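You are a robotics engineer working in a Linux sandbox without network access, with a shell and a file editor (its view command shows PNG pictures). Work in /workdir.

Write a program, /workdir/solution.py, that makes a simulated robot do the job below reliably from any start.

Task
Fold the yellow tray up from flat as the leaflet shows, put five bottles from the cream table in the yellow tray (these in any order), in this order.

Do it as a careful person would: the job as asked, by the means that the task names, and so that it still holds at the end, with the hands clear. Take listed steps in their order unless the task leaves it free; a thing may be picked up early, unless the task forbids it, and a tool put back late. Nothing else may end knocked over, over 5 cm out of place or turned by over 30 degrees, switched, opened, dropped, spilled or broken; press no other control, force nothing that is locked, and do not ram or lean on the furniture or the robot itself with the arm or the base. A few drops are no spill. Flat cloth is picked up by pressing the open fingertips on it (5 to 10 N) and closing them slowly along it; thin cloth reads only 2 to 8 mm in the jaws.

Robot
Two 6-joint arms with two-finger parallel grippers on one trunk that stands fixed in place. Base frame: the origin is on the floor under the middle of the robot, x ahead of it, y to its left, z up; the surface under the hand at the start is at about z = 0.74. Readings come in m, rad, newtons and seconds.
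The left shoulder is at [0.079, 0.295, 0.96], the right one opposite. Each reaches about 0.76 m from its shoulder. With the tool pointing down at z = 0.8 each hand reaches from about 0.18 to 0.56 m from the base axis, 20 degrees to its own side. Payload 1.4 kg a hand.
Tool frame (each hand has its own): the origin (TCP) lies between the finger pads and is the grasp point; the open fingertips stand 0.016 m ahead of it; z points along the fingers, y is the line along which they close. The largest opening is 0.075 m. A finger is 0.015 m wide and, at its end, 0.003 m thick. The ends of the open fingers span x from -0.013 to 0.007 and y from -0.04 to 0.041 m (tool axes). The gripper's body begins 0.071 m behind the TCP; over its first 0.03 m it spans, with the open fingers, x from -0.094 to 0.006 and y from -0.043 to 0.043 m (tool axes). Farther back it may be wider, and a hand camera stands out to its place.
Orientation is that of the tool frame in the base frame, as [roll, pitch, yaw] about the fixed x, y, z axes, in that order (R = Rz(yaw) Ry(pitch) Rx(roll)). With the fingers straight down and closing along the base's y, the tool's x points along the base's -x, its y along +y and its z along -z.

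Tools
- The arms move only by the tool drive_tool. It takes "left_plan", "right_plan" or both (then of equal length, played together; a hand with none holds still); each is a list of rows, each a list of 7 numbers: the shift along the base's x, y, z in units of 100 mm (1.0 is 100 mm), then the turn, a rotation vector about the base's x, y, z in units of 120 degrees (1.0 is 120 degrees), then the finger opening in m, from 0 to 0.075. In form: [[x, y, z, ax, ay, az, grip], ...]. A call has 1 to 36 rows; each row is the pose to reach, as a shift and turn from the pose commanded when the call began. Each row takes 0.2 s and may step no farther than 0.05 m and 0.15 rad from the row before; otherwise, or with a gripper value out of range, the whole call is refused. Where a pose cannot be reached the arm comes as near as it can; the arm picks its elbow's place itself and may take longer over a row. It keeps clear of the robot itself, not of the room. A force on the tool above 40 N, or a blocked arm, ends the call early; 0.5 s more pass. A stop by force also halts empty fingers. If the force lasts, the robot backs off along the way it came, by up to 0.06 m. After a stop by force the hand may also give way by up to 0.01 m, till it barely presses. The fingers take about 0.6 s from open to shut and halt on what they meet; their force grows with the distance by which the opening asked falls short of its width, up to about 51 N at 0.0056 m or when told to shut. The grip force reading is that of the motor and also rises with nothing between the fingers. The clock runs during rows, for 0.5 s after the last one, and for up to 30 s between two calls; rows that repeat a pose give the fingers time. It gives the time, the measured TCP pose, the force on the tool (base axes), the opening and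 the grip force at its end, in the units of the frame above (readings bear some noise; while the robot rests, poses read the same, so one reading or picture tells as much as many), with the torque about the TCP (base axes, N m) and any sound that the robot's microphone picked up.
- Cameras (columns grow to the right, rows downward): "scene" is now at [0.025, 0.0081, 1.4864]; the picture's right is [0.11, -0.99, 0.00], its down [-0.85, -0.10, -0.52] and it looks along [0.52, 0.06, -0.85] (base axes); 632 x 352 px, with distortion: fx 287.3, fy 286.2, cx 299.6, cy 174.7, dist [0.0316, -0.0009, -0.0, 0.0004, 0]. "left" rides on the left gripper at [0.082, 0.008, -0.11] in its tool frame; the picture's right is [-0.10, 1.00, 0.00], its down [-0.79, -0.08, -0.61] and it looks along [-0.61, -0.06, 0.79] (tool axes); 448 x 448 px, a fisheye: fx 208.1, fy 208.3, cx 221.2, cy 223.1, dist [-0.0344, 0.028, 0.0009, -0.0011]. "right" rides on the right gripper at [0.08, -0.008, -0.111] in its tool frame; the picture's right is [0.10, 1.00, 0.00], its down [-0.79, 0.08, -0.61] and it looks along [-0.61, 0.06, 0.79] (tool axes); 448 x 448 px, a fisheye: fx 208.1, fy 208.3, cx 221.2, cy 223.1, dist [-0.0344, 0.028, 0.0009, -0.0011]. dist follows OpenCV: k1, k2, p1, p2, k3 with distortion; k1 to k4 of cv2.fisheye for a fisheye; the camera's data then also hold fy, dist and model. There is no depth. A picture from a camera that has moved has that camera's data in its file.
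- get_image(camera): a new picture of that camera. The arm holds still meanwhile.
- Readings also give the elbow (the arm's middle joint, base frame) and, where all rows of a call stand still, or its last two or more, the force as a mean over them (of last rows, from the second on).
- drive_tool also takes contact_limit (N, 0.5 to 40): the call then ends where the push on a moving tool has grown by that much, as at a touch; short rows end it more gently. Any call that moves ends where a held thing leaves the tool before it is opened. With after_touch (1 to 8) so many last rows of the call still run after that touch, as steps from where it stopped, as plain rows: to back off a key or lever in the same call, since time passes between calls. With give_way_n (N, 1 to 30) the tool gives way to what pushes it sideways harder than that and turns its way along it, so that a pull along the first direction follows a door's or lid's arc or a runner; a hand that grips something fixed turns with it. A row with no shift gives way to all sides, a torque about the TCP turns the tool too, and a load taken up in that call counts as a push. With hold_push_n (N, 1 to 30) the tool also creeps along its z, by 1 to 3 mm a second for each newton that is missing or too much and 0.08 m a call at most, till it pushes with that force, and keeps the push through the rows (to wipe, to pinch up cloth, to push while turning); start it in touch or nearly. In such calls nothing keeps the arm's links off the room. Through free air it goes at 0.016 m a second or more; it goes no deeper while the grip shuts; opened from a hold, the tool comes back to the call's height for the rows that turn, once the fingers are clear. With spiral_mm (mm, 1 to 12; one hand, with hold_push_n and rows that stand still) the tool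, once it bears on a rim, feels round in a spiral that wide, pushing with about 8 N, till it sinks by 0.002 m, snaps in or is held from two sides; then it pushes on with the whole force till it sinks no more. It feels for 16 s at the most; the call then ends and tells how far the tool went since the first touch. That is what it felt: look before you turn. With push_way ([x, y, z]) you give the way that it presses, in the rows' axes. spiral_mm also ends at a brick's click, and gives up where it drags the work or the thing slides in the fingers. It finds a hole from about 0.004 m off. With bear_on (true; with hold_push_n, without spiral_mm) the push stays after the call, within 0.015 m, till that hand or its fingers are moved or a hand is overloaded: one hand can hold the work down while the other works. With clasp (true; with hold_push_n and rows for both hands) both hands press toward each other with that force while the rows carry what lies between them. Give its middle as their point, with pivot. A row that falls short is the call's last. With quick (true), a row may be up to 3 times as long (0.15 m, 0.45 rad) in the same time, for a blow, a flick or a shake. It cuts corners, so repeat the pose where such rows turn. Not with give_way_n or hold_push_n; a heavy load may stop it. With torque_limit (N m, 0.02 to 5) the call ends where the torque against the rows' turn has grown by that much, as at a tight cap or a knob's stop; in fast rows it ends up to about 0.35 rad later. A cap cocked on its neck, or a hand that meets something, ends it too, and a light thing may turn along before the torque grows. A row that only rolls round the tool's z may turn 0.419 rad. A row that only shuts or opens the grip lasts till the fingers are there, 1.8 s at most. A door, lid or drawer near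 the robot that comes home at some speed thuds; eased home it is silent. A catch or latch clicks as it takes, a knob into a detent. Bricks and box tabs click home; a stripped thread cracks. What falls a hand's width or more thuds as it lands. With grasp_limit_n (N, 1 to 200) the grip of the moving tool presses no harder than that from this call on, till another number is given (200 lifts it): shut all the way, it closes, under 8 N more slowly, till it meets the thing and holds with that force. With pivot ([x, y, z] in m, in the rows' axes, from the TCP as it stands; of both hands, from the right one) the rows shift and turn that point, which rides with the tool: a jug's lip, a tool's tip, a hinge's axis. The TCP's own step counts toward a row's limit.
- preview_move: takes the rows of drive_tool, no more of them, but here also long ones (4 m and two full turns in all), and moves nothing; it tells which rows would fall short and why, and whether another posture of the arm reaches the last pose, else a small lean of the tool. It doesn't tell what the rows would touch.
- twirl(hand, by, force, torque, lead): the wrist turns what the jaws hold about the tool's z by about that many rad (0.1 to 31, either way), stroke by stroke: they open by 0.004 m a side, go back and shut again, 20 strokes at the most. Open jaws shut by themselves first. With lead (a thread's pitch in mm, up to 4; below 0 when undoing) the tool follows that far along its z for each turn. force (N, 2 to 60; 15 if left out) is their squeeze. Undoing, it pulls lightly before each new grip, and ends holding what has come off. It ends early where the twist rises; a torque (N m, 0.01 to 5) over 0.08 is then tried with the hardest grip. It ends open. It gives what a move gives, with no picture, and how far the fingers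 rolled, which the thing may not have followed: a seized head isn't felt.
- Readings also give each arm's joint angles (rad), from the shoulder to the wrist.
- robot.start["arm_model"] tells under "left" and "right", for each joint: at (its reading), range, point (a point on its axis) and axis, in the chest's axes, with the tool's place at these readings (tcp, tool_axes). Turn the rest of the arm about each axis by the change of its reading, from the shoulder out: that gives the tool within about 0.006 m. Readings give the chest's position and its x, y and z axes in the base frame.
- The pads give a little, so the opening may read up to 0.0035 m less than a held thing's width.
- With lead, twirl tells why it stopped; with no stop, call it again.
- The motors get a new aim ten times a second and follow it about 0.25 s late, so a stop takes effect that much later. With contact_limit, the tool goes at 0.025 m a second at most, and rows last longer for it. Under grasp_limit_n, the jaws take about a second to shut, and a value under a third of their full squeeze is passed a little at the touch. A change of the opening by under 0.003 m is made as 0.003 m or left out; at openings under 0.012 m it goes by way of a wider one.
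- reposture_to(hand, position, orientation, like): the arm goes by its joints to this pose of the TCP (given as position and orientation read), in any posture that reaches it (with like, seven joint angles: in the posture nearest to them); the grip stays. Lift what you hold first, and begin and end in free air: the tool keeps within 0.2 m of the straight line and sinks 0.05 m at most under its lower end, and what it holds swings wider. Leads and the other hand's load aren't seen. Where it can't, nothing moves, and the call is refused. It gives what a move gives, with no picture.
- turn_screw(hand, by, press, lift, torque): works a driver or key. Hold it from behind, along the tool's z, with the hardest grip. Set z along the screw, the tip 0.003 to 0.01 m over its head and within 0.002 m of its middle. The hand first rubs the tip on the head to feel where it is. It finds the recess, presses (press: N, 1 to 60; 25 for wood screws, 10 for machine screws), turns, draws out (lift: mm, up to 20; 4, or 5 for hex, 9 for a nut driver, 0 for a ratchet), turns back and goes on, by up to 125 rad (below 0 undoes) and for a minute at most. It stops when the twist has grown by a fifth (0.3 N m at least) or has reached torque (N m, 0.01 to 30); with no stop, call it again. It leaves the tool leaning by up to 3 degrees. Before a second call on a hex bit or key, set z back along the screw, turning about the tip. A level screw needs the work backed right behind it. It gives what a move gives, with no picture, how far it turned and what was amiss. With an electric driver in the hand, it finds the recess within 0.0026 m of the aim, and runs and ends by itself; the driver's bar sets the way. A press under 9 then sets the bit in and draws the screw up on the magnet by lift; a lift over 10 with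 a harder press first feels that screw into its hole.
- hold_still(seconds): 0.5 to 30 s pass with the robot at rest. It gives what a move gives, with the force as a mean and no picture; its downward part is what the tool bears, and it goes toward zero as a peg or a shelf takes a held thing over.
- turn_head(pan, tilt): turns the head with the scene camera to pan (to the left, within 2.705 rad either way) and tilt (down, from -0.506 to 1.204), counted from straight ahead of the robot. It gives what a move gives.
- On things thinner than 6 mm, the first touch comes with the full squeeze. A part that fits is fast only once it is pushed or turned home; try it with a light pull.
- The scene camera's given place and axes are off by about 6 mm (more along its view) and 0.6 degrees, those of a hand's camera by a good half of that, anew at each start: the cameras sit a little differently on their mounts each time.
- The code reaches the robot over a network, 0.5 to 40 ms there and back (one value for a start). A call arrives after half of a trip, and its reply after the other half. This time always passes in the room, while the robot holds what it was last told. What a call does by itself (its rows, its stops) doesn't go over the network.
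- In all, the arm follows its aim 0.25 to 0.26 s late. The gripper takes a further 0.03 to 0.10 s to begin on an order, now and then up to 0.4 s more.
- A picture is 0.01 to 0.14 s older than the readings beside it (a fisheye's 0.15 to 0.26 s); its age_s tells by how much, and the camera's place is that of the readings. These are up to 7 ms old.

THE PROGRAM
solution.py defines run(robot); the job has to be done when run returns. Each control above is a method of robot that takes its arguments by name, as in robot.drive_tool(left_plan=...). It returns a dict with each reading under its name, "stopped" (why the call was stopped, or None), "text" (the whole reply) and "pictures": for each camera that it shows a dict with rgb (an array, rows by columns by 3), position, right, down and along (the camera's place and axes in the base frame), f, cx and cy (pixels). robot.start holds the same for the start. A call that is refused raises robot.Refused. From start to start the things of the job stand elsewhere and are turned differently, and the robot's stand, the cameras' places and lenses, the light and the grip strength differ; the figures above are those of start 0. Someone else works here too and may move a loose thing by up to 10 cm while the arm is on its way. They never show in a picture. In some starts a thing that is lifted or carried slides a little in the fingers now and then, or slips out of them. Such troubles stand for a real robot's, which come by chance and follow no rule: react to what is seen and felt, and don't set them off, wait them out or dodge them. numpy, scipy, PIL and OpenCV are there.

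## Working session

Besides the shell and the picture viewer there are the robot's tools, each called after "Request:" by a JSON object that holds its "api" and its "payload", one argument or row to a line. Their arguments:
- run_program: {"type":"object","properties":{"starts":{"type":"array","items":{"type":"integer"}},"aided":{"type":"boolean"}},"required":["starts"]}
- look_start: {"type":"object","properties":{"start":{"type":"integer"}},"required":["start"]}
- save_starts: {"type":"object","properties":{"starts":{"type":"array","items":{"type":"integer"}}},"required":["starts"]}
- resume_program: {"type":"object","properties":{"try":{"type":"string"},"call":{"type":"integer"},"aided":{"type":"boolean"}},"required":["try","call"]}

Start 0 reads:
time: 0.0
left_position: [0.3263, 0.2216, 0.9969]
left_orientation: [-3.129, 0.006, 3.141]
left_contact_force: [-0.4, -0.4, -0.7]
left_wrist_torque: [-0.05, 0.0, 0.0]
left_grip_width: 0.075
left_gripper_force: 0.2
left_joint angles: [0.243, 0.178, 0.0, 1.564, 1.393, 1.56, 0.243]
left_elbow: [0.125, 0.284, 1.2199]
right_position: [0.2711, -0.0482, 0.9527]
right_orientation: [3.136, 0.014, -3.136]
right_contact_force: [-0.7, 0.3, -0.9]
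right_wrist_torque: [0.04, -0.01, 0.04]
right_grip_width: 0.075
right_gripper_force: 0.0
right_joint angles: [0.782, 0.323, 0.0, 1.555, 1.25, 1.578, 0.778]
right_elbow: [0.1331, -0.227, 1.2098]
chest position: [-0.0, 0.0002, 0.9602]
chest axes: [[1.0, -0.0002, 0.0], [0.0002, 1.0, 0.0], [0.0, 0.0, 1.0]]
head pan, tilt: [0.113, 1.021]
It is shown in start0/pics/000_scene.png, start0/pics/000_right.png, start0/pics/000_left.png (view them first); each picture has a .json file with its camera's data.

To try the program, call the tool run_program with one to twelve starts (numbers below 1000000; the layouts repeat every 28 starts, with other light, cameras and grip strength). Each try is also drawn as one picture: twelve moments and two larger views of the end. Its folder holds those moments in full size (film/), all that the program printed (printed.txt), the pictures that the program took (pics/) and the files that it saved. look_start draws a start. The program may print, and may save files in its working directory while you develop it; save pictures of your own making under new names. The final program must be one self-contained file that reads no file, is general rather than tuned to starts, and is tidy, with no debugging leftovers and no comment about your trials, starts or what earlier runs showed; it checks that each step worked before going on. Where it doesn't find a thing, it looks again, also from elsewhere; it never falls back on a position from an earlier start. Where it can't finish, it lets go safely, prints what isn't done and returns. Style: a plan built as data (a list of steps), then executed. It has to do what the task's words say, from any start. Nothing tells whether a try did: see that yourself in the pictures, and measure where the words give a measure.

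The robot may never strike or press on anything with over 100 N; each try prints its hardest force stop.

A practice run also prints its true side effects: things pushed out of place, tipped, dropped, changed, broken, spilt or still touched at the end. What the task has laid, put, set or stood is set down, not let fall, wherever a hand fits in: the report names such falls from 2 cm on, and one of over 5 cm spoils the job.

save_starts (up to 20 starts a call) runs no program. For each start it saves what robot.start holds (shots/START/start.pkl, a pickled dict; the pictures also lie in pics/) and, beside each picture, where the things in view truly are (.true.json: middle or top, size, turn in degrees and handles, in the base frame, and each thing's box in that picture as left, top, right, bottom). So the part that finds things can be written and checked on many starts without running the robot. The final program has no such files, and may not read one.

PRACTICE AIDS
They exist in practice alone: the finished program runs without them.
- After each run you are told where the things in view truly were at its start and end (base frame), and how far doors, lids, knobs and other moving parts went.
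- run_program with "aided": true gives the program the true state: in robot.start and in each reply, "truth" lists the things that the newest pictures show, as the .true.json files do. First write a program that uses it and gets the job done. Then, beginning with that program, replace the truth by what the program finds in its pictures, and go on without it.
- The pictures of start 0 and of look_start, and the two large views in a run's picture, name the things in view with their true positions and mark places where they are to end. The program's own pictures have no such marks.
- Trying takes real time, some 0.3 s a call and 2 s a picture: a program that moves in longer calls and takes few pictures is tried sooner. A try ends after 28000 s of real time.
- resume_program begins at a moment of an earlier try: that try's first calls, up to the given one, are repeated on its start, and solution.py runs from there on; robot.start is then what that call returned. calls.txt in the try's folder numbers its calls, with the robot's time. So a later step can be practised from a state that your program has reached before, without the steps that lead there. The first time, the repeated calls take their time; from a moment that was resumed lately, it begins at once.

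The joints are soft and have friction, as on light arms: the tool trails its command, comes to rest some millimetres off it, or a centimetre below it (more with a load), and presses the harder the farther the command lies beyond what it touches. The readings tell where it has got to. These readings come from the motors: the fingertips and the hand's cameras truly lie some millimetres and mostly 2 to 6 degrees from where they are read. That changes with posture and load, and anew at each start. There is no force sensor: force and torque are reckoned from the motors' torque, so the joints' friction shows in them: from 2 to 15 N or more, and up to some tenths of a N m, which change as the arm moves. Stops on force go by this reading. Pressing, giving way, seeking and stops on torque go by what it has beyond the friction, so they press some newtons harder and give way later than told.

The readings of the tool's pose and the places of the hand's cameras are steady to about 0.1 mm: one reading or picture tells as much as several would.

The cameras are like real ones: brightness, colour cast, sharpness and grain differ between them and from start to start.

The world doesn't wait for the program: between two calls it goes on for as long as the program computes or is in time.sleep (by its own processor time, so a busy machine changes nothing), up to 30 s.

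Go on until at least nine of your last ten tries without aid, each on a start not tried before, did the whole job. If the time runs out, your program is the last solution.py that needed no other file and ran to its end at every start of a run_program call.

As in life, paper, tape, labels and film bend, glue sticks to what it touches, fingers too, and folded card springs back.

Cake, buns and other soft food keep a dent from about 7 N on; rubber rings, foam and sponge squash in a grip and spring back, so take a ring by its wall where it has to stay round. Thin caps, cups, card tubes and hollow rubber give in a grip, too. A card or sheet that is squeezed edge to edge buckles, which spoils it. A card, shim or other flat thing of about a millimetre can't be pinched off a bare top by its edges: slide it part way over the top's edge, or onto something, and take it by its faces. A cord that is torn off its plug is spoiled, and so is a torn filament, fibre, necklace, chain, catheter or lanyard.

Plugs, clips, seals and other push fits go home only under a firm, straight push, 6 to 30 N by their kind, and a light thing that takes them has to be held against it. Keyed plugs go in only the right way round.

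```bash
cd /workdir; ls -laR . | head -50; cat start0/pics/*.json; nproc; python3 -c "import cv2, scipy, numpy; print(cv2.__version__, scipy.__version__, numpy.__version__)"; pip list 2>/dev/null
```

```text
.:
total 16
drwxr-xr-x  4 agent agent 4096 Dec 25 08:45 .
drwxr-xr-x 22 root  root  4096 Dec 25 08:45 ..
drwxr-xr-x  2 agent agent 4096 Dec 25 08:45 pics
drwxr-xr-x  3 agent agent 4096 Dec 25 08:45 start0

./pics:
total 8
drwxr-xr-x 2 agent agent 4096 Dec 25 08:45 .
drwxr-xr-x 4 agent agent 4096 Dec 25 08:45 ..

./start0:
total 12
drwxr-xr-x 3 agent agent 4096 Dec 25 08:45 .
drwxr-xr-x 4 agent agent 4096 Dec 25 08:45 ..
drwxr-xr-x 2 agent agent 4096 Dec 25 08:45 pics

./start0/pics:
total 932
drwxr-xr-x 2 agent agent   4096 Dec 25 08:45 .
drwxr-xr-x 3 agent agent   4096 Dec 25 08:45 ..
-rw-r--r-- 1 agent agent    275 Jan  1  1970 000_left.json
-rw-r--r-- 1 agent agent 277557 Jan  1  1970 000_left.png
-rw-r--r-- 1 agent agent    272 Jan  1  1970 000_right.json
-rw-r--r-- 1 agent agent 299615 Jan  1  1970 000_right.png
-rw-r--r-- 1 agent agent    270 Jan  1  1970 000_scene.json
-rw-r--r-- 1 agent agent 351946 Jan  1  1970 000_scene.png
{"position": [0.2439, 0.2313, 1.1062], "right": [0.0974, 0.9952, -0.0103], "down": [0.7846, -0.0705, 0.616], "along": [0.6123, -0.0681, -0.7877], "f": 208.1, "cx": 221.2, "cy": 223.1, "fy": 208.3, "dist": [-0.0344, 0.028, 0.0009, -0.0011], "model": "fisheye", "age_s": 0.168}{"position": [0.189, -0.0562, 1.0627], "right": [-0.1021, 0.9948, 0.0046], "down": [0.7782, 0.077, 0.6232], "along": [0.6197, 0.0673, -0.782], "f": 208.1, "cx": 221.2, "cy": 223.1, "fy": 208.3, "dist": [-0.0344, 0.028, 0.0009, -0.0011], "model": "fisheye", "age_s": 0.218}{"position": [0.025, 0.0081, 1.4864], "right": [0.113, -0.9936, 0.0], "down": [-0.8468, -0.0963,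 -0.523], "along": [0.5197, 0.0591, -0.8523], "f": 287.3, "cx": 299.6, "cy": 174.7, "fy": 286.2, "dist": [0.0316, -0.0009, -0.0, 0.0004, 0], "model": "radial", "age_s": 0.05}2
4.12.0 1.16.1 2.3.5
```

View /workdir/start0/pics/000_scene.png

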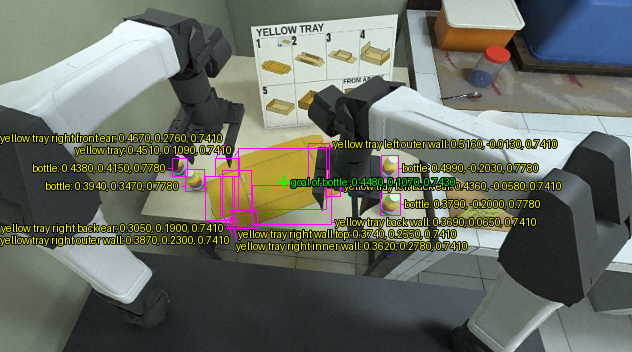

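View /workdir/start0/pics/000_right.png

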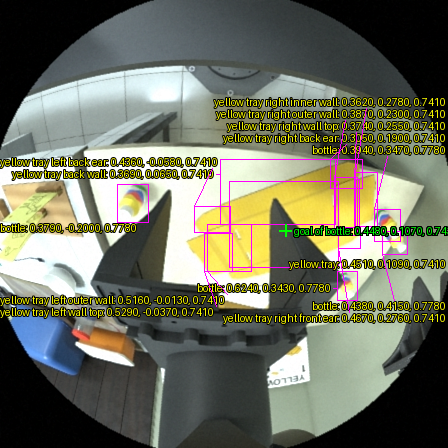

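View /workdir/start0/pics/000_left.png

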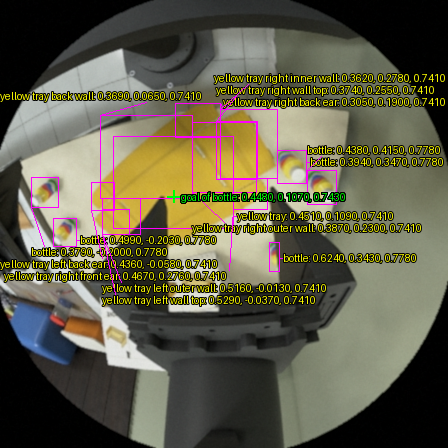

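Request:
{"api": "save_starts", "payload": {
  "starts": [0,1,2,3,4,5,6,7,8,9,10,11,12,13,14,15,16,17,18,19]
}}

```text
shots/0: start.pkl, pics/000_scene.true.json, pics/000_right.true.json, pics/000_left.true.json
shots/1: start.pkl, pics/000_scene.true.json, pics/000_right.true.json, pics/000_left.true.json
shots/2: start.pkl, pics/000_scene.true.json, pics/000_right.true.json, pics/000_left.true.json
shots/3: start.pkl, pics/000_scene.true.json, pics/000_right.true.json, pics/000_left.true.json
shots/4: start.pkl, pics/000_scene.true.json, pics/000_right.true.json, pics/000_left.true.json
shots/5: start.pkl, pics/000_scene.true.json, pics/000_right.true.json, pics/000_left.true.json
shots/6: start.pkl, pics/000_scene.true.json, pics/000_right.true.json, pics/000_left.true.json
shots/7: start.pkl, pics/000_scene.true.json, pics/000_right.true.json, pics/000_left.true.json
shots/8: start.pkl, pics/000_scene.true.json, pics/000_right.true.json, pics/000_left.true.json
shots/9: start.pkl, pics/000_scene.true.json, pics/000_right.true.json, pics/000_left.true.json
shots/10: start.pkl, pics/000_scene.true.json, pics/000_right.true.json, pics/000_left.true.json
shots/11: start.pkl, pics/000_scene.true.json, pics/000_right.true.json, pics/000_left.true.json
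shots/12: start.pkl, pics/000_scene.true.json, pics/000_right.true.json, pics/000_left.true.json
shots/13: start.pkl, pics/000_scene.true.json, pics/000_right.true.json, pics/000_left.true.json
shots/14: start.pkl, pics/000_scene.true.json, pics/000_right.true.json, pics/000_left.true.json
shots/15: start.pkl, pics/000_scene.true.json, pics/000_right.true.json, pics/000_left.true.json
shots/16: start.pkl, pics/000_scene.true.json, pics/000_right.true.json, pics/000_left.true.json
shots/17: start.pkl, pics/000_scene.true.json, pics/000_right.true.json, pics/000_left.true.json
shots/18: start.pkl, pics/000_scene.true.json, pics/000_right.true.json, pics/000_left.true.json
shots/19: start.pkl, pics/000_scene.true.json, pics/000_right.true.json, pics/000_left.true.json
```

Request:
{"api": "save_starts", "payload": {
  "starts": [20,21,22,23,24,25,26,27]
}}

```text
shots/20: start.pkl, pics/000_scene.true.json, pics/000_right.true.json, pics/000_left.true.json
shots/21: start.pkl, pics/000_scene.true.json, pics/000_right.true.json, pics/000_left.true.json
shots/22: start.pkl, pics/000_scene.true.json, pics/000_right.true.json, pics/000_left.true.json
shots/23: start.pkl, pics/000_scene.true.json, pics/000_right.true.json, pics/000_left.true.json
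shots/24: start.pkl, pics/000_scene.true.json, pics/000_right.true.json, pics/000_left.true.json
shots/25: start.pkl, pics/000_scene.true.json, pics/000_right.true.json, pics/000_left.true.json
shots/26: start.pkl, pics/000_scene.true.json, pics/000_right.true.json, pics/000_left.true.json
shots/27: start.pkl, pics/000_scene.true.json, pics/000_right.true.json, pics/000_left.true.json
```

```bash
cd /workdir; ls shots/0 shots/0/pics; cat shots/0/pics/000_scene.true.json; echo; python3 -c "
import pickle
d=pickle.load(open('shots/0/start.pkl','rb'))
for k,v in d.items():
    if k!='pictures': print(k, repr(v))
    else:
        for c,p in v.items(): print(c,{a:(b if a!='rgb' else b.shape) for a,b in p.items()})
"
```

```text
shots/0:
pics
start.pkl

shots/0/pics:
000_left.json
000_left.png
000_left.true.json
000_right.json
000_right.png
000_right.true.json
000_scene.json
000_scene.png
000_scene.true.json
{"time_s": 0.0, "things": [{"name": "yellow tray", "centre": [0.451, 0.109, 0.741], "size": [0.226, 0.138, 0.003], "yaw": 118.0, "tilt": 0, "foot_top_z": [0.74, 0.743], "box": [238, 148, 326, 209]}, {"name": "bottle", "centre": [0.394, 0.347, 0.778], "size": [0.038, 0.038, 0.076], "yaw": -95.0, "tilt": 0, "foot_top_z": [0.74, 0.816], "box": [185, 169, 204, 191]}, {"name": "yellow tray inside", "top": [0.448, 0.107, 0.743], "size": [0.182, 0.111], "yaw": 118.0}, {"name": "bottle", "centre": [0.499, -0.203, 0.778], "size": [0.038, 0.038, 0.076], "yaw": -56.0, "tilt": 0, "foot_top_z": [0.74, 0.816], "box": [381, 155, 398, 178]}, {"name": "bottle", "centre": [0.438, 0.415, 0.778], "size": [0.038, 0.038, 0.076], "yaw": -27.0, "tilt": 0, "foot_top_z": [0.74, 0.816], "box": [172, 158, 187, 176]}, {"name": "bottle", "centre": [0.624, 0.343, 0.778], "size": [0.038, 0.038, 0.076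], "yaw": 54.0, "tilt": 0, "foot_top_z": [0.74, 0.816]}, {"name": "bottle", "centre": [0.379, -0.2, 0.778], "size": [0.038, 0.038, 0.076], "yaw": 156.0, "tilt": 0, "foot_top_z": [0.74, 0.816], "box": [380, 193, 400, 215]}, {"name": "yellow tray right back ear", "centre": [0.305, 0.19, 0.741], "handles": [[0.296, 0.215, 0.741]], "moves": "turns", "axis": [0.88, 0.47, 0.0], "pivot": [0.317, 0.162, 0.741], "now": 0.0, "shut_open": [90.0, 0.0], "box": [230, 210, 257, 228]}, {"name": "yellow tray back wall", "centre": [0.369, 0.065, 0.741], "moves": "turns", "axis": [-0.47, 0.88, 0.0], "pivot": [0.39, 0.077, 0.741], "now": 0.0, "shut_open": [90.0, 0.0], "box": [252, 185, 331, 224]}, {"name": "yellow tray right wall top", "centre": [0.374, 0.255, 0.741], "moves": "turns", "axis": [0.88, 0.47, 0.0], "pivot": [0.376, 0.251, 0.741], "now": 0.0, "shut_open": [90.0, 0.0], "box": [220, 176, 234, 215]}, {"name": "yellow tray right outer wall", "centre": [0.387, 0.23, 0.741], "moves": "turns", "axis": [0.88, 0.47, 0.0], "pivot": [0.398, 0.209, 0.741], "now": 0.0, "shut_open": [90.0, 0.0], "box": [222, 170, 251, 215]}, {"name": "yellow tray right inner wall", "centre": [0.362, 0.278, 0.741], "handles": [[0.354, 0.292, 0.741]], "moves": "turns", "axis": [0.88, 0.47, 0.0], "pivot": [0.373, 0.257, 0.741], "now": 0.0, "shut_open": [90.0, 0.0], "box": [205, 176, 232, 220]}, {"name": "yellow tray left back ear", "centre": [0.436, -0.058, 0.741], "handles": [[0.452, -0.08, 0.741]], "moves": "turns", "axis": [-0.88, -0.47, 0.0], "pivot": [0.42, -0.032, 0.741], "now": 0.0, "shut_open": [90.0, 0.0], "box": [325, 184, 340, 196]}, {"name": "yellow tray right front ear", "centre": [0.467, 0.276, 0.741], "handles": [[0.451, 0.297, 0.741]], "moves": "turns", "axis": [0.88, 0.47, 0.0], "pivot": [0.483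, 0.25, 0.741], "now": 0.0, "shut_open": [90.0, 0.0], "box": [215, 158, 239, 176]}, {"name": "yellow tray left outer wall", "centre": [0.516, -0.013, 0.741], "moves": "turns", "axis": [-0.88, -0.47, 0.0], "pivot": [0.504, 0.009, 0.741], "now": 0.0, "shut_open": [90.0, 0.0], "box": [308, 143, 329, 183]}, {"name": "yellow tray left wall top", "centre": [0.529, -0.037, 0.741], "moves": "turns", "axis": [-0.88, -0.47, 0.0], "pivot": [0.527, -0.034, 0.741], "now": 0.0, "shut_open": [90.0, 0.0]}]}
stopped None
text 'time: 0.0\nleft_position: [0.3263, 0.2216, 0.9969]\nleft_orientation: [-3.129, 0.006, 3.141]\nleft_contact_force: [-0.4, -0.4, -0.7]\nleft_wrist_torque: [-0.05, 0.0, 0.0]\nleft_grip_width: 0.075\nleft_gripper_force: 0.2\nleft_joint angles: [0.243, 0.178, 0.0, 1.564, 1.393, 1.56, 0.243]\nleft_elbow: [0.125, 0.284, 1.2199]\nright_position: [0.2711, -0.0482, 0.9527]\nright_orientation: [3.136, 0.014, -3.136]\nright_contact_force: [-0.7, 0.3, -0.9]\nright_wrist_torque: [0.04, -0.01, 0.04]\nright_grip_width: 0.075\nright_gripper_force: 0.0\nright_joint angles: [0.782, 0.323, 0.0, 1.555, 1.25, 1.578, 0.778]\nright_elbow: [0.1331, -0.227, 1.2098]\nchest position: [-0.0, 0.0002, 0.9602]\nchest axes: [[1.0, -0.0002, 0.0], [0.0002, 1.0, 0.0], [0.0, 0.0, 1.0]]\nhead pan, tilt: [0.113, 1.021]'
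time 0.0
left_position [0.3263, 0.2216, 0.9969]
left_orientation [-3.129, 0.006, 3.141]
left_contact_force [-0.4, -0.4, -0.7]
left_wrist_torque [-0.05, 0.0, 0.0]
left_grip_width 0.075
left_gripper_force 0.2
left_joint angles [0.243, 0.178, 0.0, 1.564, 1.393, 1.56, 0.243]
left_elbow [0.125, 0.284, 1.2199]
right_position [0.2711, -0.0482, 0.9527]
right_orientation [3.136, 0.014, -3.136]
right_contact_force [-0.7, 0.3, -0.9]
right_wrist_torque [0.04, -0.01, 0.04]
right_grip_width 0.075
right_gripper_force 0.0
right_joint angles [0.782, 0.323, 0.0, 1.555, 1.25, 1.578, 0.778]
right_elbow [0.1331, -0.227, 1.2098]
chest position [-0.0, 0.0002, 0.9602]
chest axes [[1.0, -0.0002, 0.0], [0.0002, 1.0, 0.0], [0.0, 0.0, 1.0]]
head pan, tilt [0.113, 1.021]
scene {'position': array([0.025 , 0.0081, 1.4864]), 'right': array([ 0.113 , -0.9936,  0.    ]), 'down': array([-0.8468, -0.0963, -0.523 ]), 'along': array([ 0.5197,  0.0591, -0.8523]), 'f': 287.3, 'cx': 299.6, 'cy': 174.7, 'fy': 286.2, 'dist': array([ 0.0316, -0.0009, -0.    ,  0.0004,  0.    ]), 'model': 'radial', 'age_s': 0.05, 'rgb': (352, 632, 3)}
right {'position': array([ 0.189 , -0.0562,  1.0627]), 'right': array([-0.1021,  0.9948,  0.0046]), 'down': array([0.7782, 0.077 , 0.6232]), 'along': array([ 0.6197,  0.0673, -0.782 ]), 'f': 208.1, 'cx': 221.2, 'cy': 223.1, 'fy': 208.3, 'dist': array([-0.0344,  0.028 ,  0.0009, -0.0011]), 'model': 'fisheye', 'age_s': 0.218, 'rgb': (448, 448, 3)}
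left {'position': array([0.2439, 0.2313, 1.1062]), 'right': array([ 0.0974,  0.9952, -0.0103]), 'down': array([ 0.7846, -0.0705,  0.616 ]), 'along': array([ 0.6123, -0.0681, -0.7877]), 'f': 208.1, 'cx': 221.2, 'cy': 223.1, 'fy': 208.3, 'dist': array([-0.0344,  0.028 ,  0.0009, -0.0011]), 'model': 'fisheye', 'age_s': 0.168, 'rgb': (448, 448, 3)}
arm_model {'left': {'at': [0.24208, 0.1775, 0.0, 1.56382, 1.39295, 1.56085, 0.24243], 'range': [[-2.58309, 3.01942], [-1.53589, 2.05949], [0.0, 0.0], [0.03491, 3.05433], [-1.53589, 1.53589], [0.03491, 3.10669], [-2.05949, 2.05949]], 'point': [[0.06, 0.3, -0.0409], [0.0794, 0.2952, 0.0], [0.0794, 0.2952, 0.0], [0.1247, 0.284, 0.2598], [0.369, 0.2237, 0.2774], [0.4079, 0.2141, 0.2037], [0.3697, 0.2232, 0.1681]], 'axis': [[0.0, 0.0, -1.0], [0.2397, 0.9708, 0.0], [0.0, 0.0, 0.0], [0.2397, 0.9708, 0.0], [0.2397, 0.9708, 0.0], [0.9708, -0.2397, 0.0073], [-0.0047, 0.0115, 0.9999]], 'slides': [False, False, False, False, False, False, False], 'tcp': [0.3263, 0.2217, 0.0369], 'tool_axes': [[-1.0, -0.0003, -0.0047], [-0.0002, 0.9999, -0.0115], [0.0047, -0.0115, -0.9999]]}, 'right': {'at': [0.78243, 0.32254, 0.0, 1.55526, 1.25018, 1.5769, 0.77754], 'range': [[-2.58309, 3.01942], [-1.53589, 2.05949], [0.0, 0.0], [0.03491, 3.05433], [-1.53589, 1.53589], [0.03491, 3.10669], [-2.05949, 2.05949]], 'point': [[0.06, -0.3, -0.0409], [0.0742, -0.2859, 0.0], [0.0742, -0.2859, 0.0], [0.1335, -0.2269, 0.2504], [0.312, -0.0494, 0.2335], [0.3407, -0.0209, 0.1601], [0.3132, -0.0486, 0.1242]], 'axis': [[0.0, 0.0, 1.0], [-0.7051, 0.7092, 0.0], [0.0, 0.0, 0.0], [-0.7051, 0.7092, 0.0], [-0.7051, 0.7092, 0.0], [-0.7091, -0.705, -0.0135], [0.014, 0.0052, -0.9999]], 'slides': [False, False, False, False, False, False, False], 'tcp': [0.2711, -0.0481, -0.0074], 'tool_axes':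 [[-0.9999, -0.0048, -0.014], [-0.0049, 1.0, 0.0051], [0.014, 0.0052, -0.9999]]}}
```

```bash
cd /workdir; mkdir -p tmp; python3 -c "
import cv2, numpy as np
im=cv2.imread('shots/0/pics/000_scene.png')
cv2.imwrite('tmp/a.png', cv2.resize(im,None,fx=2.5,fy=2.5,interpolation=cv2.INTER_CUBIC))
cv2.imwrite('tmp/b.png', cv2.resize(im[10:135,240:410],None,fx=8,fy=8,interpolation=cv2.INTER_CUBIC))
ims=[cv2.imread(f'shots/{i}/pics/000_scene.png') for i in range(28)]
for k in range(3):
    s=ims[k*9:k*9+9]
    cv2.imwrite(f'tmp/m{k}.png', np.vstack([np.hstack(s[i*3:i*3+3]) for i in range(3)]))
"
```

```text
(no output)
```

View /workdir/tmp/a.png

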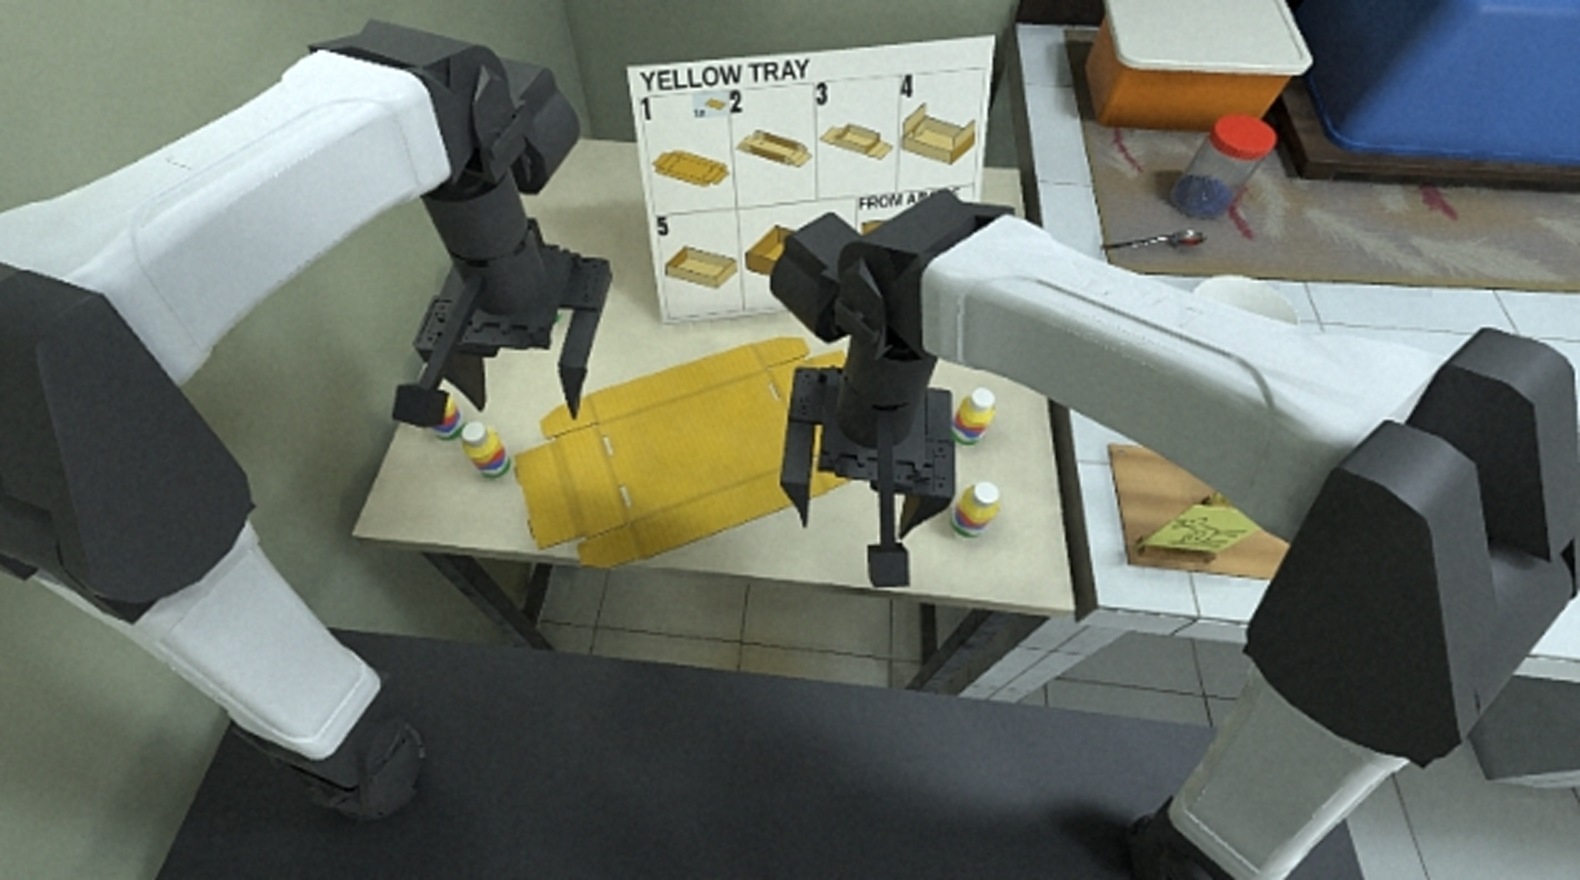

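View /workdir/tmp/b.png

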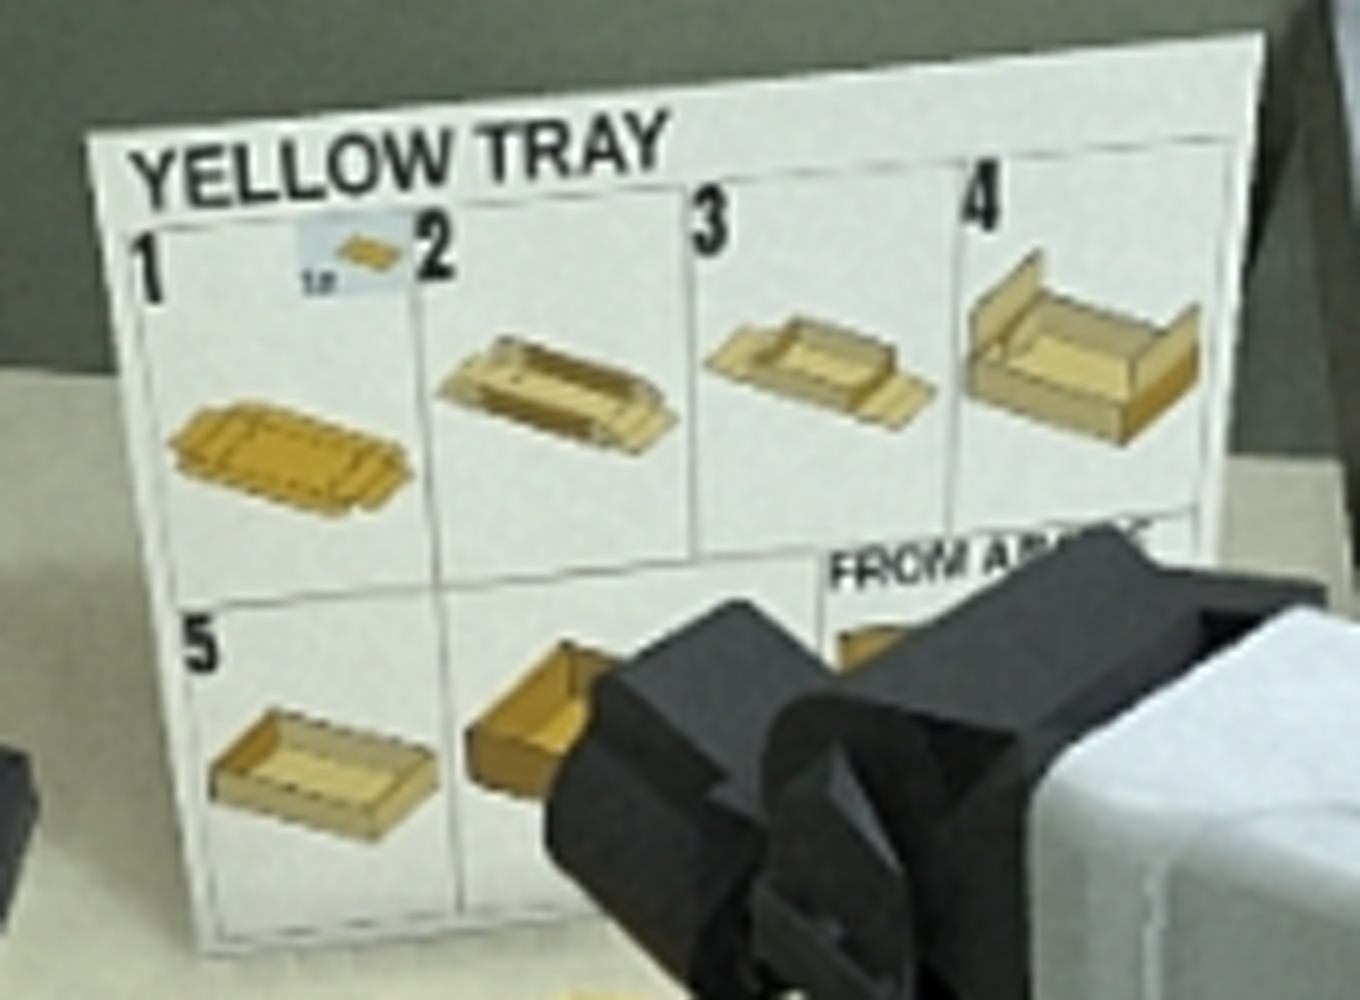

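View /workdir/tmp/m0.png

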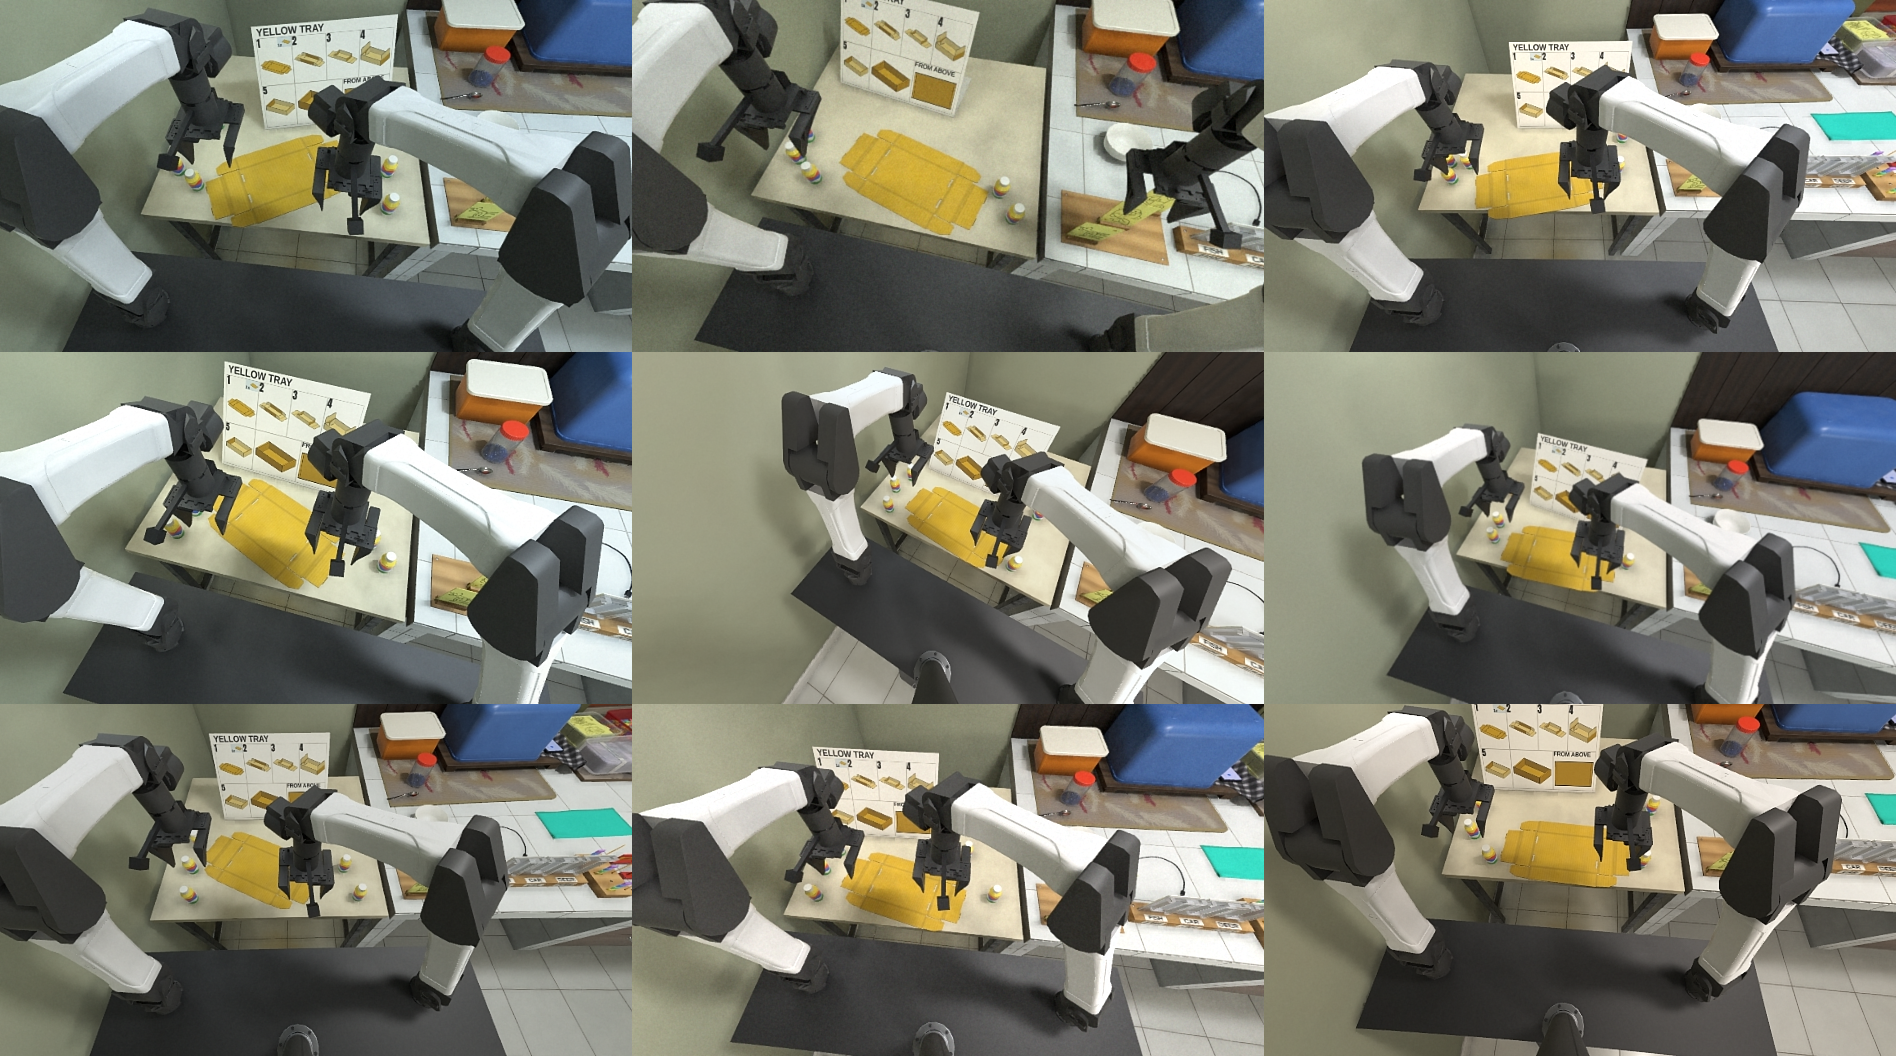

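```bash
cd /workdir; cat > tmp/tr.py <<'E'
import json, numpy as np, pickle
for s in range(28):
    th={}; bs={}
    for c in ['scene','left','right']:
        for t in json.load(open(f'shots/{s}/pics/000_{c}.true.json'))['things']:
            if t['name']=='bottle': bs[tuple(t['centre'])]=t
            else: th[t['name']]=t
    T=th['yellow tray']
    d=pickle.load(open(f'shots/{s}/start.pkl','rb'))
    print(s,T['centre'],T['size'],T['yaw'],th['yellow tray inside']['size'],len(bs),{tuple(b['size']) for b in bs.values()},[k[:2] for k in bs], [n for n in th if 'yellow' not in n])
    if s in (0,1,2,3):
        a=np.radians(T['yaw']); R=np.array([[np.cos(a),-np.sin(a),0],[np.sin(a),np.cos(a),0],[0,0,1]])
        for n,t in th.items():
            if 'pivot' in t:
                f=lambda p:np.round(R.T@(np.array(p)-T['centre']),4)
                print('   ',n,'c',f(t['centre']),'piv',f(t['pivot']),'ax',np.round(R.T@t['axis'],1),[f(h) for h in t.get('handles',[])],t['now'],t['shut_open'])
            elif 'top' in t: print('   ',n,np.round(R.T@(np.array(t['top'])-T['centre']),4))
E
python3 tmp/tr.py
```

```text
0 [0.451, 0.109, 0.741] [0.226, 0.138, 0.003] 118.0 [0.182, 0.111] 5 {(0.038, 0.038, 0.076)} [(0.394, 0.347), (0.499, -0.203), (0.438, 0.415), (0.624, 0.343), (0.379, -0.2)] []
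    yellow tray inside [-0.0004  0.0036  0.002 ]
    yellow tray right back ear c [0.1401 0.0909 0.    ] piv [0.1097 0.0934 0.    ] ax [ 0. -1.  0.] [array([0.1664, 0.0871, 0.    ])] 0.0 [90.0, 0.0]
    yellow tray back wall c [-0.0004  0.0931  0.    ] piv [0.0004 0.0689 0.    ] ax [1. 0. 0.] [] 0.0 [90.0, 0.0]
    yellow tray right wall top c [ 0.1651 -0.0006  0.    ] piv [ 0.1606 -0.0004  0.    ] ax [ 0. -1.  0.] [] 0.0 [90.0, 0.0]
    yellow tray right outer wall c [ 0.1369 -0.0003  0.    ] piv [ 0.1132 -0.0002  0.    ] ax [ 0. -1.  0.] [] 0.0 [90.0, 0.0]
    yellow tray right inner wall c [ 0.191  -0.0008  0.    ] piv [ 0.1673 -0.0006  0.    ] ax [ 0. -1.  0.] [array([ 0.2071, -0.0003,  0.    ])] 0.0 [90.0, 0.0]
    yellow tray left back ear c [-0.1404  0.0916  0.    ] piv [-0.1099  0.0936  0.    ] ax [-0.  1.  0.] [array([-0.1673,  0.0878,  0.    ])] 0.0 [90.0, 0.0]
    yellow tray right front ear c [ 0.1399 -0.0925  0.    ] piv [ 0.1095 -0.0944  0.    ] ax [ 0. -1.  0.] [array([ 0.166 , -0.0883,  0.    ])] 0.0 [90.0, 0.0]
    yellow tray left outer wall c [-1.382e-01 -1.000e-04  0.000e+00] piv [-0.1132  0.0002  0.    ] ax [-0.  1.  0.] [] 0.0 [90.0, 0.0]
    yellow tray left wall top c [-0.1655 -0.0003  0.    ] piv [-0.1619  0.      0.    ] ax [-0.  1.  0.] [] 0.0 [90.0, 0.0]
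1 [0.394, 0.155, 0.741] [0.226, 0.138, 0.003] -106.0 [0.182, 0.111] 5 {(0.038, 0.038, 0.076)} [(0.4, -0.096), (0.333, -0.139), (0.457, 0.503), (0.379, 0.495), (0.329, 0.424)] ['deer card', 'fish card', 'car card', 'small bowl']
    yellow tray inside [-0.0001  0.0041  0.002 ]
    yellow tray left front ear c [-0.1413 -0.0915  0.    ] piv [-0.1106 -0.0931  0.    ] ax [0. 1. 0.] [array([-0.1676, -0.0866,  0.    ])] 0.0 [90.0, 0.0]
    yellow tray left wall top c [-0.1655  0.0004  0.    ] piv [-0.1614  0.0005  0.    ] ax [0. 1. 0.] [] 0.0 [90.0, 0.0]
    yellow tray left inner wall c [-0.1918  0.0012  0.    ] piv [-0.1687  0.0005  0.    ] ax [0. 1. 0.] [array([-0.2073,  0.0009,  0.    ])] 0.0 [90.0, 0.0]
    yellow tray left outer wall c [-0.1376  0.0011  0.    ] piv [-0.1136  0.0007  0.    ] ax [0. 1. 0.] [] 0.0 [90.0, 0.0]
    yellow tray front wall c [-0.0005 -0.0927  0.    ] piv [-0.0001 -0.0687  0.    ] ax [-1.  0.  0.] [] 0.0 [90.0, 0.0]
2 [0.448, 0.092, 0.741] [0.226, 0.138, 0.003] -79.0 [0.182, 0.111] 5 {(0.038, 0.038, 0.076)} [(0.519, 0.413), (0.644, -0.218), (0.516, 0.345), (0.453, 0.393), (0.498, -0.182)] []
    yellow tray inside [-0.0002  0.0041  0.002 ]
    yellow tray left inner wall c [-0.1924  0.0007  0.    ] piv [-1.681e-01  1.000e-04  0.000e+00] ax [0. 1. 0.] [array([-0.2077,  0.0006,  0.    ])] 0.0 [90.0, 0.0]
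    yellow tray left wall top c [-0.1649  0.0005  0.    ] piv [-0.1618  0.0009  0.    ] ax [0. 1. 0.] [] 0.0 [90.0, 0.0]
    yellow tray left front ear c [-0.1411 -0.0918  0.    ] piv [-0.1109 -0.0936  0.    ] ax [0. 1. 0.] [array([-0.1676, -0.0866,  0.    ])] 0.0 [90.0, 0.0]
    yellow tray left outer wall c [-0.1375  0.0002  0.    ] piv [-0.113   0.0006  0.    ] ax [0. 1. 0.] [] 0.0 [90.0, 0.0]
    yellow tray left back ear c [-0.1399  0.0924  0.    ] piv [-0.1101  0.0937  0.    ] ax [0. 1. 0.] [array([-0.1672,  0.0885,  0.    ])] 0.0 [90.0, 0.0]
    yellow tray right front ear c [ 0.1399 -0.0924  0.    ] piv [ 0.1092 -0.0935  0.    ] ax [-0. -1.  0.] [array([ 0.1662, -0.0883,  0.    ])] 0.0 [90.0, 0.0]
    yellow tray front wall c [-0.0007 -0.0926  0.    ] piv [-0.0002 -0.0692  0.    ] ax [-1.  0.  0.] [] 0.0 [90.0, 0.0]
    yellow tray right outer wall c [ 0.1375 -0.0002  0.    ] piv [ 0.113  -0.0006  0.    ] ax [-0. -1.  0.] [] 0.0 [90.0, 0.0]
    yellow tray back wall c [-0.0001  0.0937  0.    ] piv [0.0002 0.0692 0.    ] ax [ 1. -0.  0.] [] 0.0 [90.0, 0.0]
3 [0.413, 0.193, 0.741] [0.226, 0.138, 0.003] -114.0 [0.182, 0.111] 5 {(0.038, 0.038, 0.076)} [(0.409, 0.437), (0.373, -0.139), (0.324, 0.456), (0.432, -0.091), (0.511, 0.502)] []
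    yellow tray inside [0.0002 0.0045 0.002 ]
    yellow tray right inner wall c [0.1921 0.0012 0.    ] piv [0.1683 0.0005 0.    ] ax [ 0. -1.  0.] [array([0.2073, 0.0015, 0.    ])] 0.0 [90.0, 0.0]
    yellow tray front wall c [ 0.0008 -0.0927  0.    ] piv [ 0.     -0.0689  0.    ] ax [-1. -0.  0.] [] 0.0 [90.0, 0.0]
    yellow tray right wall top c [0.1648 0.0011 0.    ] piv [0.1616 0.0008 0.    ] ax [ 0. -1.  0.] [] 0.0 [90.0, 0.0]
    yellow tray right front ear c [ 0.141  -0.0905  0.    ] piv [ 0.1104 -0.0931  0.    ] ax [ 0. -1.  0.] [array([ 0.1676, -0.0863,  0.    ])] 0.0 [90.0, 0.0]
    yellow tray right outer wall c [0.1375 0.001  0.    ] piv [0.1133 0.0012 0.    ] ax [ 0. -1.  0.] [] 0.0 [90.0, 0.0]
    yellow tray left front ear c [-0.1398 -0.0918  0.    ] piv [-0.1094 -0.0936  0.    ] ax [-0.  1.  0.] [array([-0.1669, -0.0874,  0.    ])] 0.0 [90.0, 0.0]
    yellow tray right back ear c [0.1403 0.0931 0.    ] piv [0.1099 0.0949 0.    ] ax [ 0. -1.  0.] [array([0.1665, 0.0883, 0.    ])] 0.0 [90.0, 0.0]
    yellow tray left outer wall c [-0.137   0.0003  0.    ] piv [-1.128e-01  1.000e-04  0.000e+00] ax [-0.  1.  0.] [] 0.0 [90.0, 0.0]
    yellow tray left wall top c [-0.1643  0.0002  0.    ] piv [-0.1611  0.0005  0.    ] ax [-0.  1.  0.] [] 0.0 [90.0, 0.0]
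4 [0.417, 0.146, 0.741] [0.226, 0.138, 0.003] -96.0 [0.182, 0.111] 5 {(0.038, 0.038, 0.076)} [(0.44, 0.449), (0.343, 0.416), (0.353, -0.1), (0.528, 0.423), (0.603, -0.121)] []
5 [0.384, 0.14, 0.741] [0.226, 0.138, 0.003] -87.0 [0.182, 0.111] 5 {(0.038, 0.038, 0.076)} [(0.409, -0.113), (0.388, 0.408), (0.463, 0.42), (0.623, -0.166), (0.62, 0.413)] []
6 [0.488, 0.134, 0.741] [0.226, 0.138, 0.003] -117.0 [0.182, 0.111] 5 {(0.038, 0.038, 0.076)} [(0.361, -0.213), (0.48, 0.374), (0.594, 0.368), (0.475, -0.176), (0.364, 0.353)] []
7 [0.378, 0.149, 0.741] [0.226, 0.138, 0.003] -103.0 [0.182, 0.111] 5 {(0.038, 0.038, 0.076)} [(0.374, -0.162), (0.544, -0.067), (0.419, 0.444), (0.315, 0.437), (0.505, 0.414)] []
8 [0.455, 0.029, 0.741] [0.226, 0.138, 0.003] -93.0 [0.182, 0.111] 5 {(0.038, 0.038, 0.076)} [(0.65, -0.265), (0.616, 0.346), (0.407, 0.274), (0.499, 0.352), (0.428, -0.22)] []
9 [0.536, 0.055, 0.741] [0.226, 0.138, 0.003] -67.0 [0.182, 0.111] 5 {(0.038, 0.038, 0.076)} [(0.419, 0.28), (0.67, -0.165), (0.612, 0.3), (0.501, -0.253), (0.513, 0.314)] []
10 [0.441, 0.21, 0.741] [0.226, 0.138, 0.003] 109.0 [0.182, 0.111] 5 {(0.038, 0.038, 0.076)} [(0.527, -0.14), (0.382, 0.499), (0.428, -0.133), (0.463, 0.511), (0.637, 0.4)] []
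11 [0.445, 0.022, 0.741] [0.226, 0.138, 0.003] 73.0 [0.182, 0.111] 5 {(0.038, 0.038, 0.076)} [(0.482, 0.411), (0.339, 0.297), (0.403, -0.212), (0.594, -0.218), (0.414, 0.366)] []
12 [0.44, 0.169, 0.741] [0.226, 0.138, 0.003] -78.0 [0.182, 0.111] 5 {(0.038, 0.038, 0.076)} [(0.318, 0.4), (0.398, -0.184), (0.512, 0.443), (0.531, -0.14), (0.424, 0.447)] []
13 [0.46, 0.138, 0.741] [0.226, 0.138, 0.003] 93.0 [0.182, 0.111] 5 {(0.038, 0.038, 0.076)} [(0.476, 0.45), (0.526, 0.378), (0.434, -0.155), (0.339, 0.394), (0.563, -0.129)] []
14 [0.538, 0.076, 0.741] [0.226, 0.138, 0.003] -79.0 [0.182, 0.111] 5 {(0.038, 0.038, 0.076)} [(0.5, 0.323), (0.693, -0.197), (0.539, -0.209), (0.662, 0.394), (0.578, 0.401)] []
15 [0.511, 0.031, 0.741] [0.226, 0.138, 0.003] -85.0 [0.182, 0.111] 5 {(0.038, 0.038, 0.076)} [(0.599, 0.306), (0.339, -0.227), (0.472, 0.334), (0.512, -0.271), (0.412, 0.365)] []
16 [0.485, 0.247, 0.741] [0.226, 0.138, 0.003] -96.0 [0.182, 0.111] 5 {(0.038, 0.038, 0.076)} [(0.35, 0.493), (0.572, 0.481), (0.376, 0.429), (0.587, -0.083), (0.363, -0.058)] []
17 [0.44, 0.187, 0.741] [0.226, 0.138, 0.003] -63.0 [0.182, 0.111] 5 {(0.038, 0.038, 0.076)} [(0.483, -0.172), (0.605, 0.405), (0.383, -0.177), (0.344, 0.402), (0.469, 0.427)] ['deer card', 'fish card', 'car card']
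18 [0.456, 0.147, 0.741] [0.226, 0.138, 0.003] -76.0 [0.182, 0.111] 5 {(0.038, 0.038, 0.076)} [(0.524, -0.19), (0.607, 0.39), (0.404, -0.167), (0.496, 0.417), (0.4, 0.44)] []
19 [0.431, 0.049, 0.741] [0.226, 0.138, 0.003] 98.0 [0.182, 0.111] 5 {(0.038, 0.038, 0.076)} [(0.46, 0.326), (0.596, 0.3), (0.374, -0.218), (0.341, 0.332), (0.428, -0.296)] []
20 [0.517, 0.173, 0.741] [0.226, 0.138, 0.003] -84.0 [0.182, 0.111] 5 {(0.038, 0.038, 0.076)} [(0.402, -0.033), (0.425, 0.432), (0.728, 0.407), (0.635, -0.069), (0.489, 0.489)] []
21 [0.527, 0.033, 0.741] [0.226, 0.138, 0.003] -69.0 [0.182, 0.111] 5 {(0.038, 0.038, 0.076)} [(0.463, -0.251), (0.437, 0.305), (0.583, 0.314), (0.562, -0.276), (0.519, 0.314)] []
22 [0.509, 0.078, 0.741] [0.226, 0.138, 0.003] -82.0 [0.182, 0.111] 5 {(0.038, 0.038, 0.076)} [(0.464, 0.362), (0.58, -0.164), (0.397, 0.402), (0.449, -0.181), (0.565, 0.295)] []
23 [0.553, 0.248, 0.741] [0.226, 0.138, 0.003] 63.0 [0.182, 0.111] 5 {(0.038, 0.038, 0.076)} [(0.458, 0.464), (0.639, 0.47), (0.531, 0.491), (0.485, -0.09), (0.682, 0.025)] ['deer card']
24 [0.45, 0.137, 0.741] [0.226, 0.138, 0.003] -101.0 [0.182, 0.111] 5 {(0.038, 0.038, 0.076)} [(0.513, 0.458), (0.386, 0.404), (0.415, -0.172), (0.666, 0.359), (0.537, -0.192)] []
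25 [0.544, 0.22, 0.741] [0.226, 0.138, 0.003] 113.0 [0.182, 0.111] 5 {(0.038, 0.038, 0.076)} [(0.679, 0.47), (0.489, -0.06), (0.669, 0.395), (0.611, -0.093), (0.515, 0.504)] ['deer card', 'fish card', 'car card']
26 [0.526, 0.186, 0.741] [0.226, 0.138, 0.003] -80.0 [0.182, 0.111] 5 {(0.038, 0.038, 0.076)} [(0.513, 0.472), (0.67, 0.447), (0.405, 0.431), (0.663, -0.014), (0.438, -0.074)] ['deer card']
27 [0.521, 0.018, 0.741] [0.226, 0.138, 0.003] -105.0 [0.182, 0.111] 5 {(0.038, 0.038, 0.076)} [(0.628, 0.292), (0.452, 0.256), (0.713, -0.188), (0.476, -0.24), (0.556, 0.323)] []
```

Request:
{"api": "look_start", "payload": {
  "start": 1
}}

```text
time: 0.0
left_position: [0.2684, 0.3617, 1.0083]
left_orientation: [-3.135, 0.009, 3.129]
left_contact_force: [0.0, 0.0, -0.9]
left_wrist_torque: [0.0, -0.01, 0.0]
left_grip_width: 0.075
left_gripper_force: 0.0
left_joint angles: [-0.243, -0.049, 0.0, 1.759, 1.424, 1.562, -0.255]
left_elbow: [0.0669, 0.3023, 1.224]
right_position: [0.3138, -0.3495, 0.9501]
right_orientation: [-3.129, -0.017, 3.135]
right_contact_force: [0.1, 0.2, 0.0]
right_wrist_torque: [0.0, -0.01, 0.0]
right_grip_width: 0.075
right_gripper_force: 0.0
right_joint angles: [-0.157, 0.134, 0.0, 1.805, 1.218, 1.585, -0.152]
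right_elbow: [0.1149, -0.309, 1.222]
chest position: [-0.0, -0.0002, 0.96]
chest axes: [[1.0, -0.0002, 0.0], [0.0002, 1.0, 0.0], [0.0, 0.0, 1.0]]
head pan, tilt: [0.232, 1.073]
pictures: runs/003_start1/pics/000_scene.png, runs/003_start1/pics/000_right.png, runs/003_start1/pics/000_left.png
```

```bash
cd /workdir; cat > solution.py <<'E'
import numpy as np, time
from PIL import Image
def show(tag, r):
    print('==',tag, [k for k in r.keys()])
    print(r['text'])
    print({c:{a:b for a,b in p.items() if a!='rgb'} for c,p in r.get('pictures',{}).items()})
    if 'truth' in r: print('TRUTH', r['truth'])
def run(robot):
    print([a for a in dir(robot) if not a.startswith('_')])
    show('start', robot.start)
    L=[[0.0,0.3*(i+1)/2,0,0,0,0,0.075] for i in range(6)]
    R=[[0.0,-0.4*(i+1),0,0,0,0,0.075] for i in range(6)]
    r=robot.preview_move(left_plan=L,right_plan=R); show('preview',r)
    r=robot.drive_tool(left_plan=L,right_plan=R); show('drive',r)
    r=robot.get_image(camera='scene'); show('img',r)
    r=robot.hold_still(seconds=1); show('hold',r)
    r=robot.turn_head(pan=0.2,tilt=0.9); show('head',r)
E
```

```text
(no output)
```

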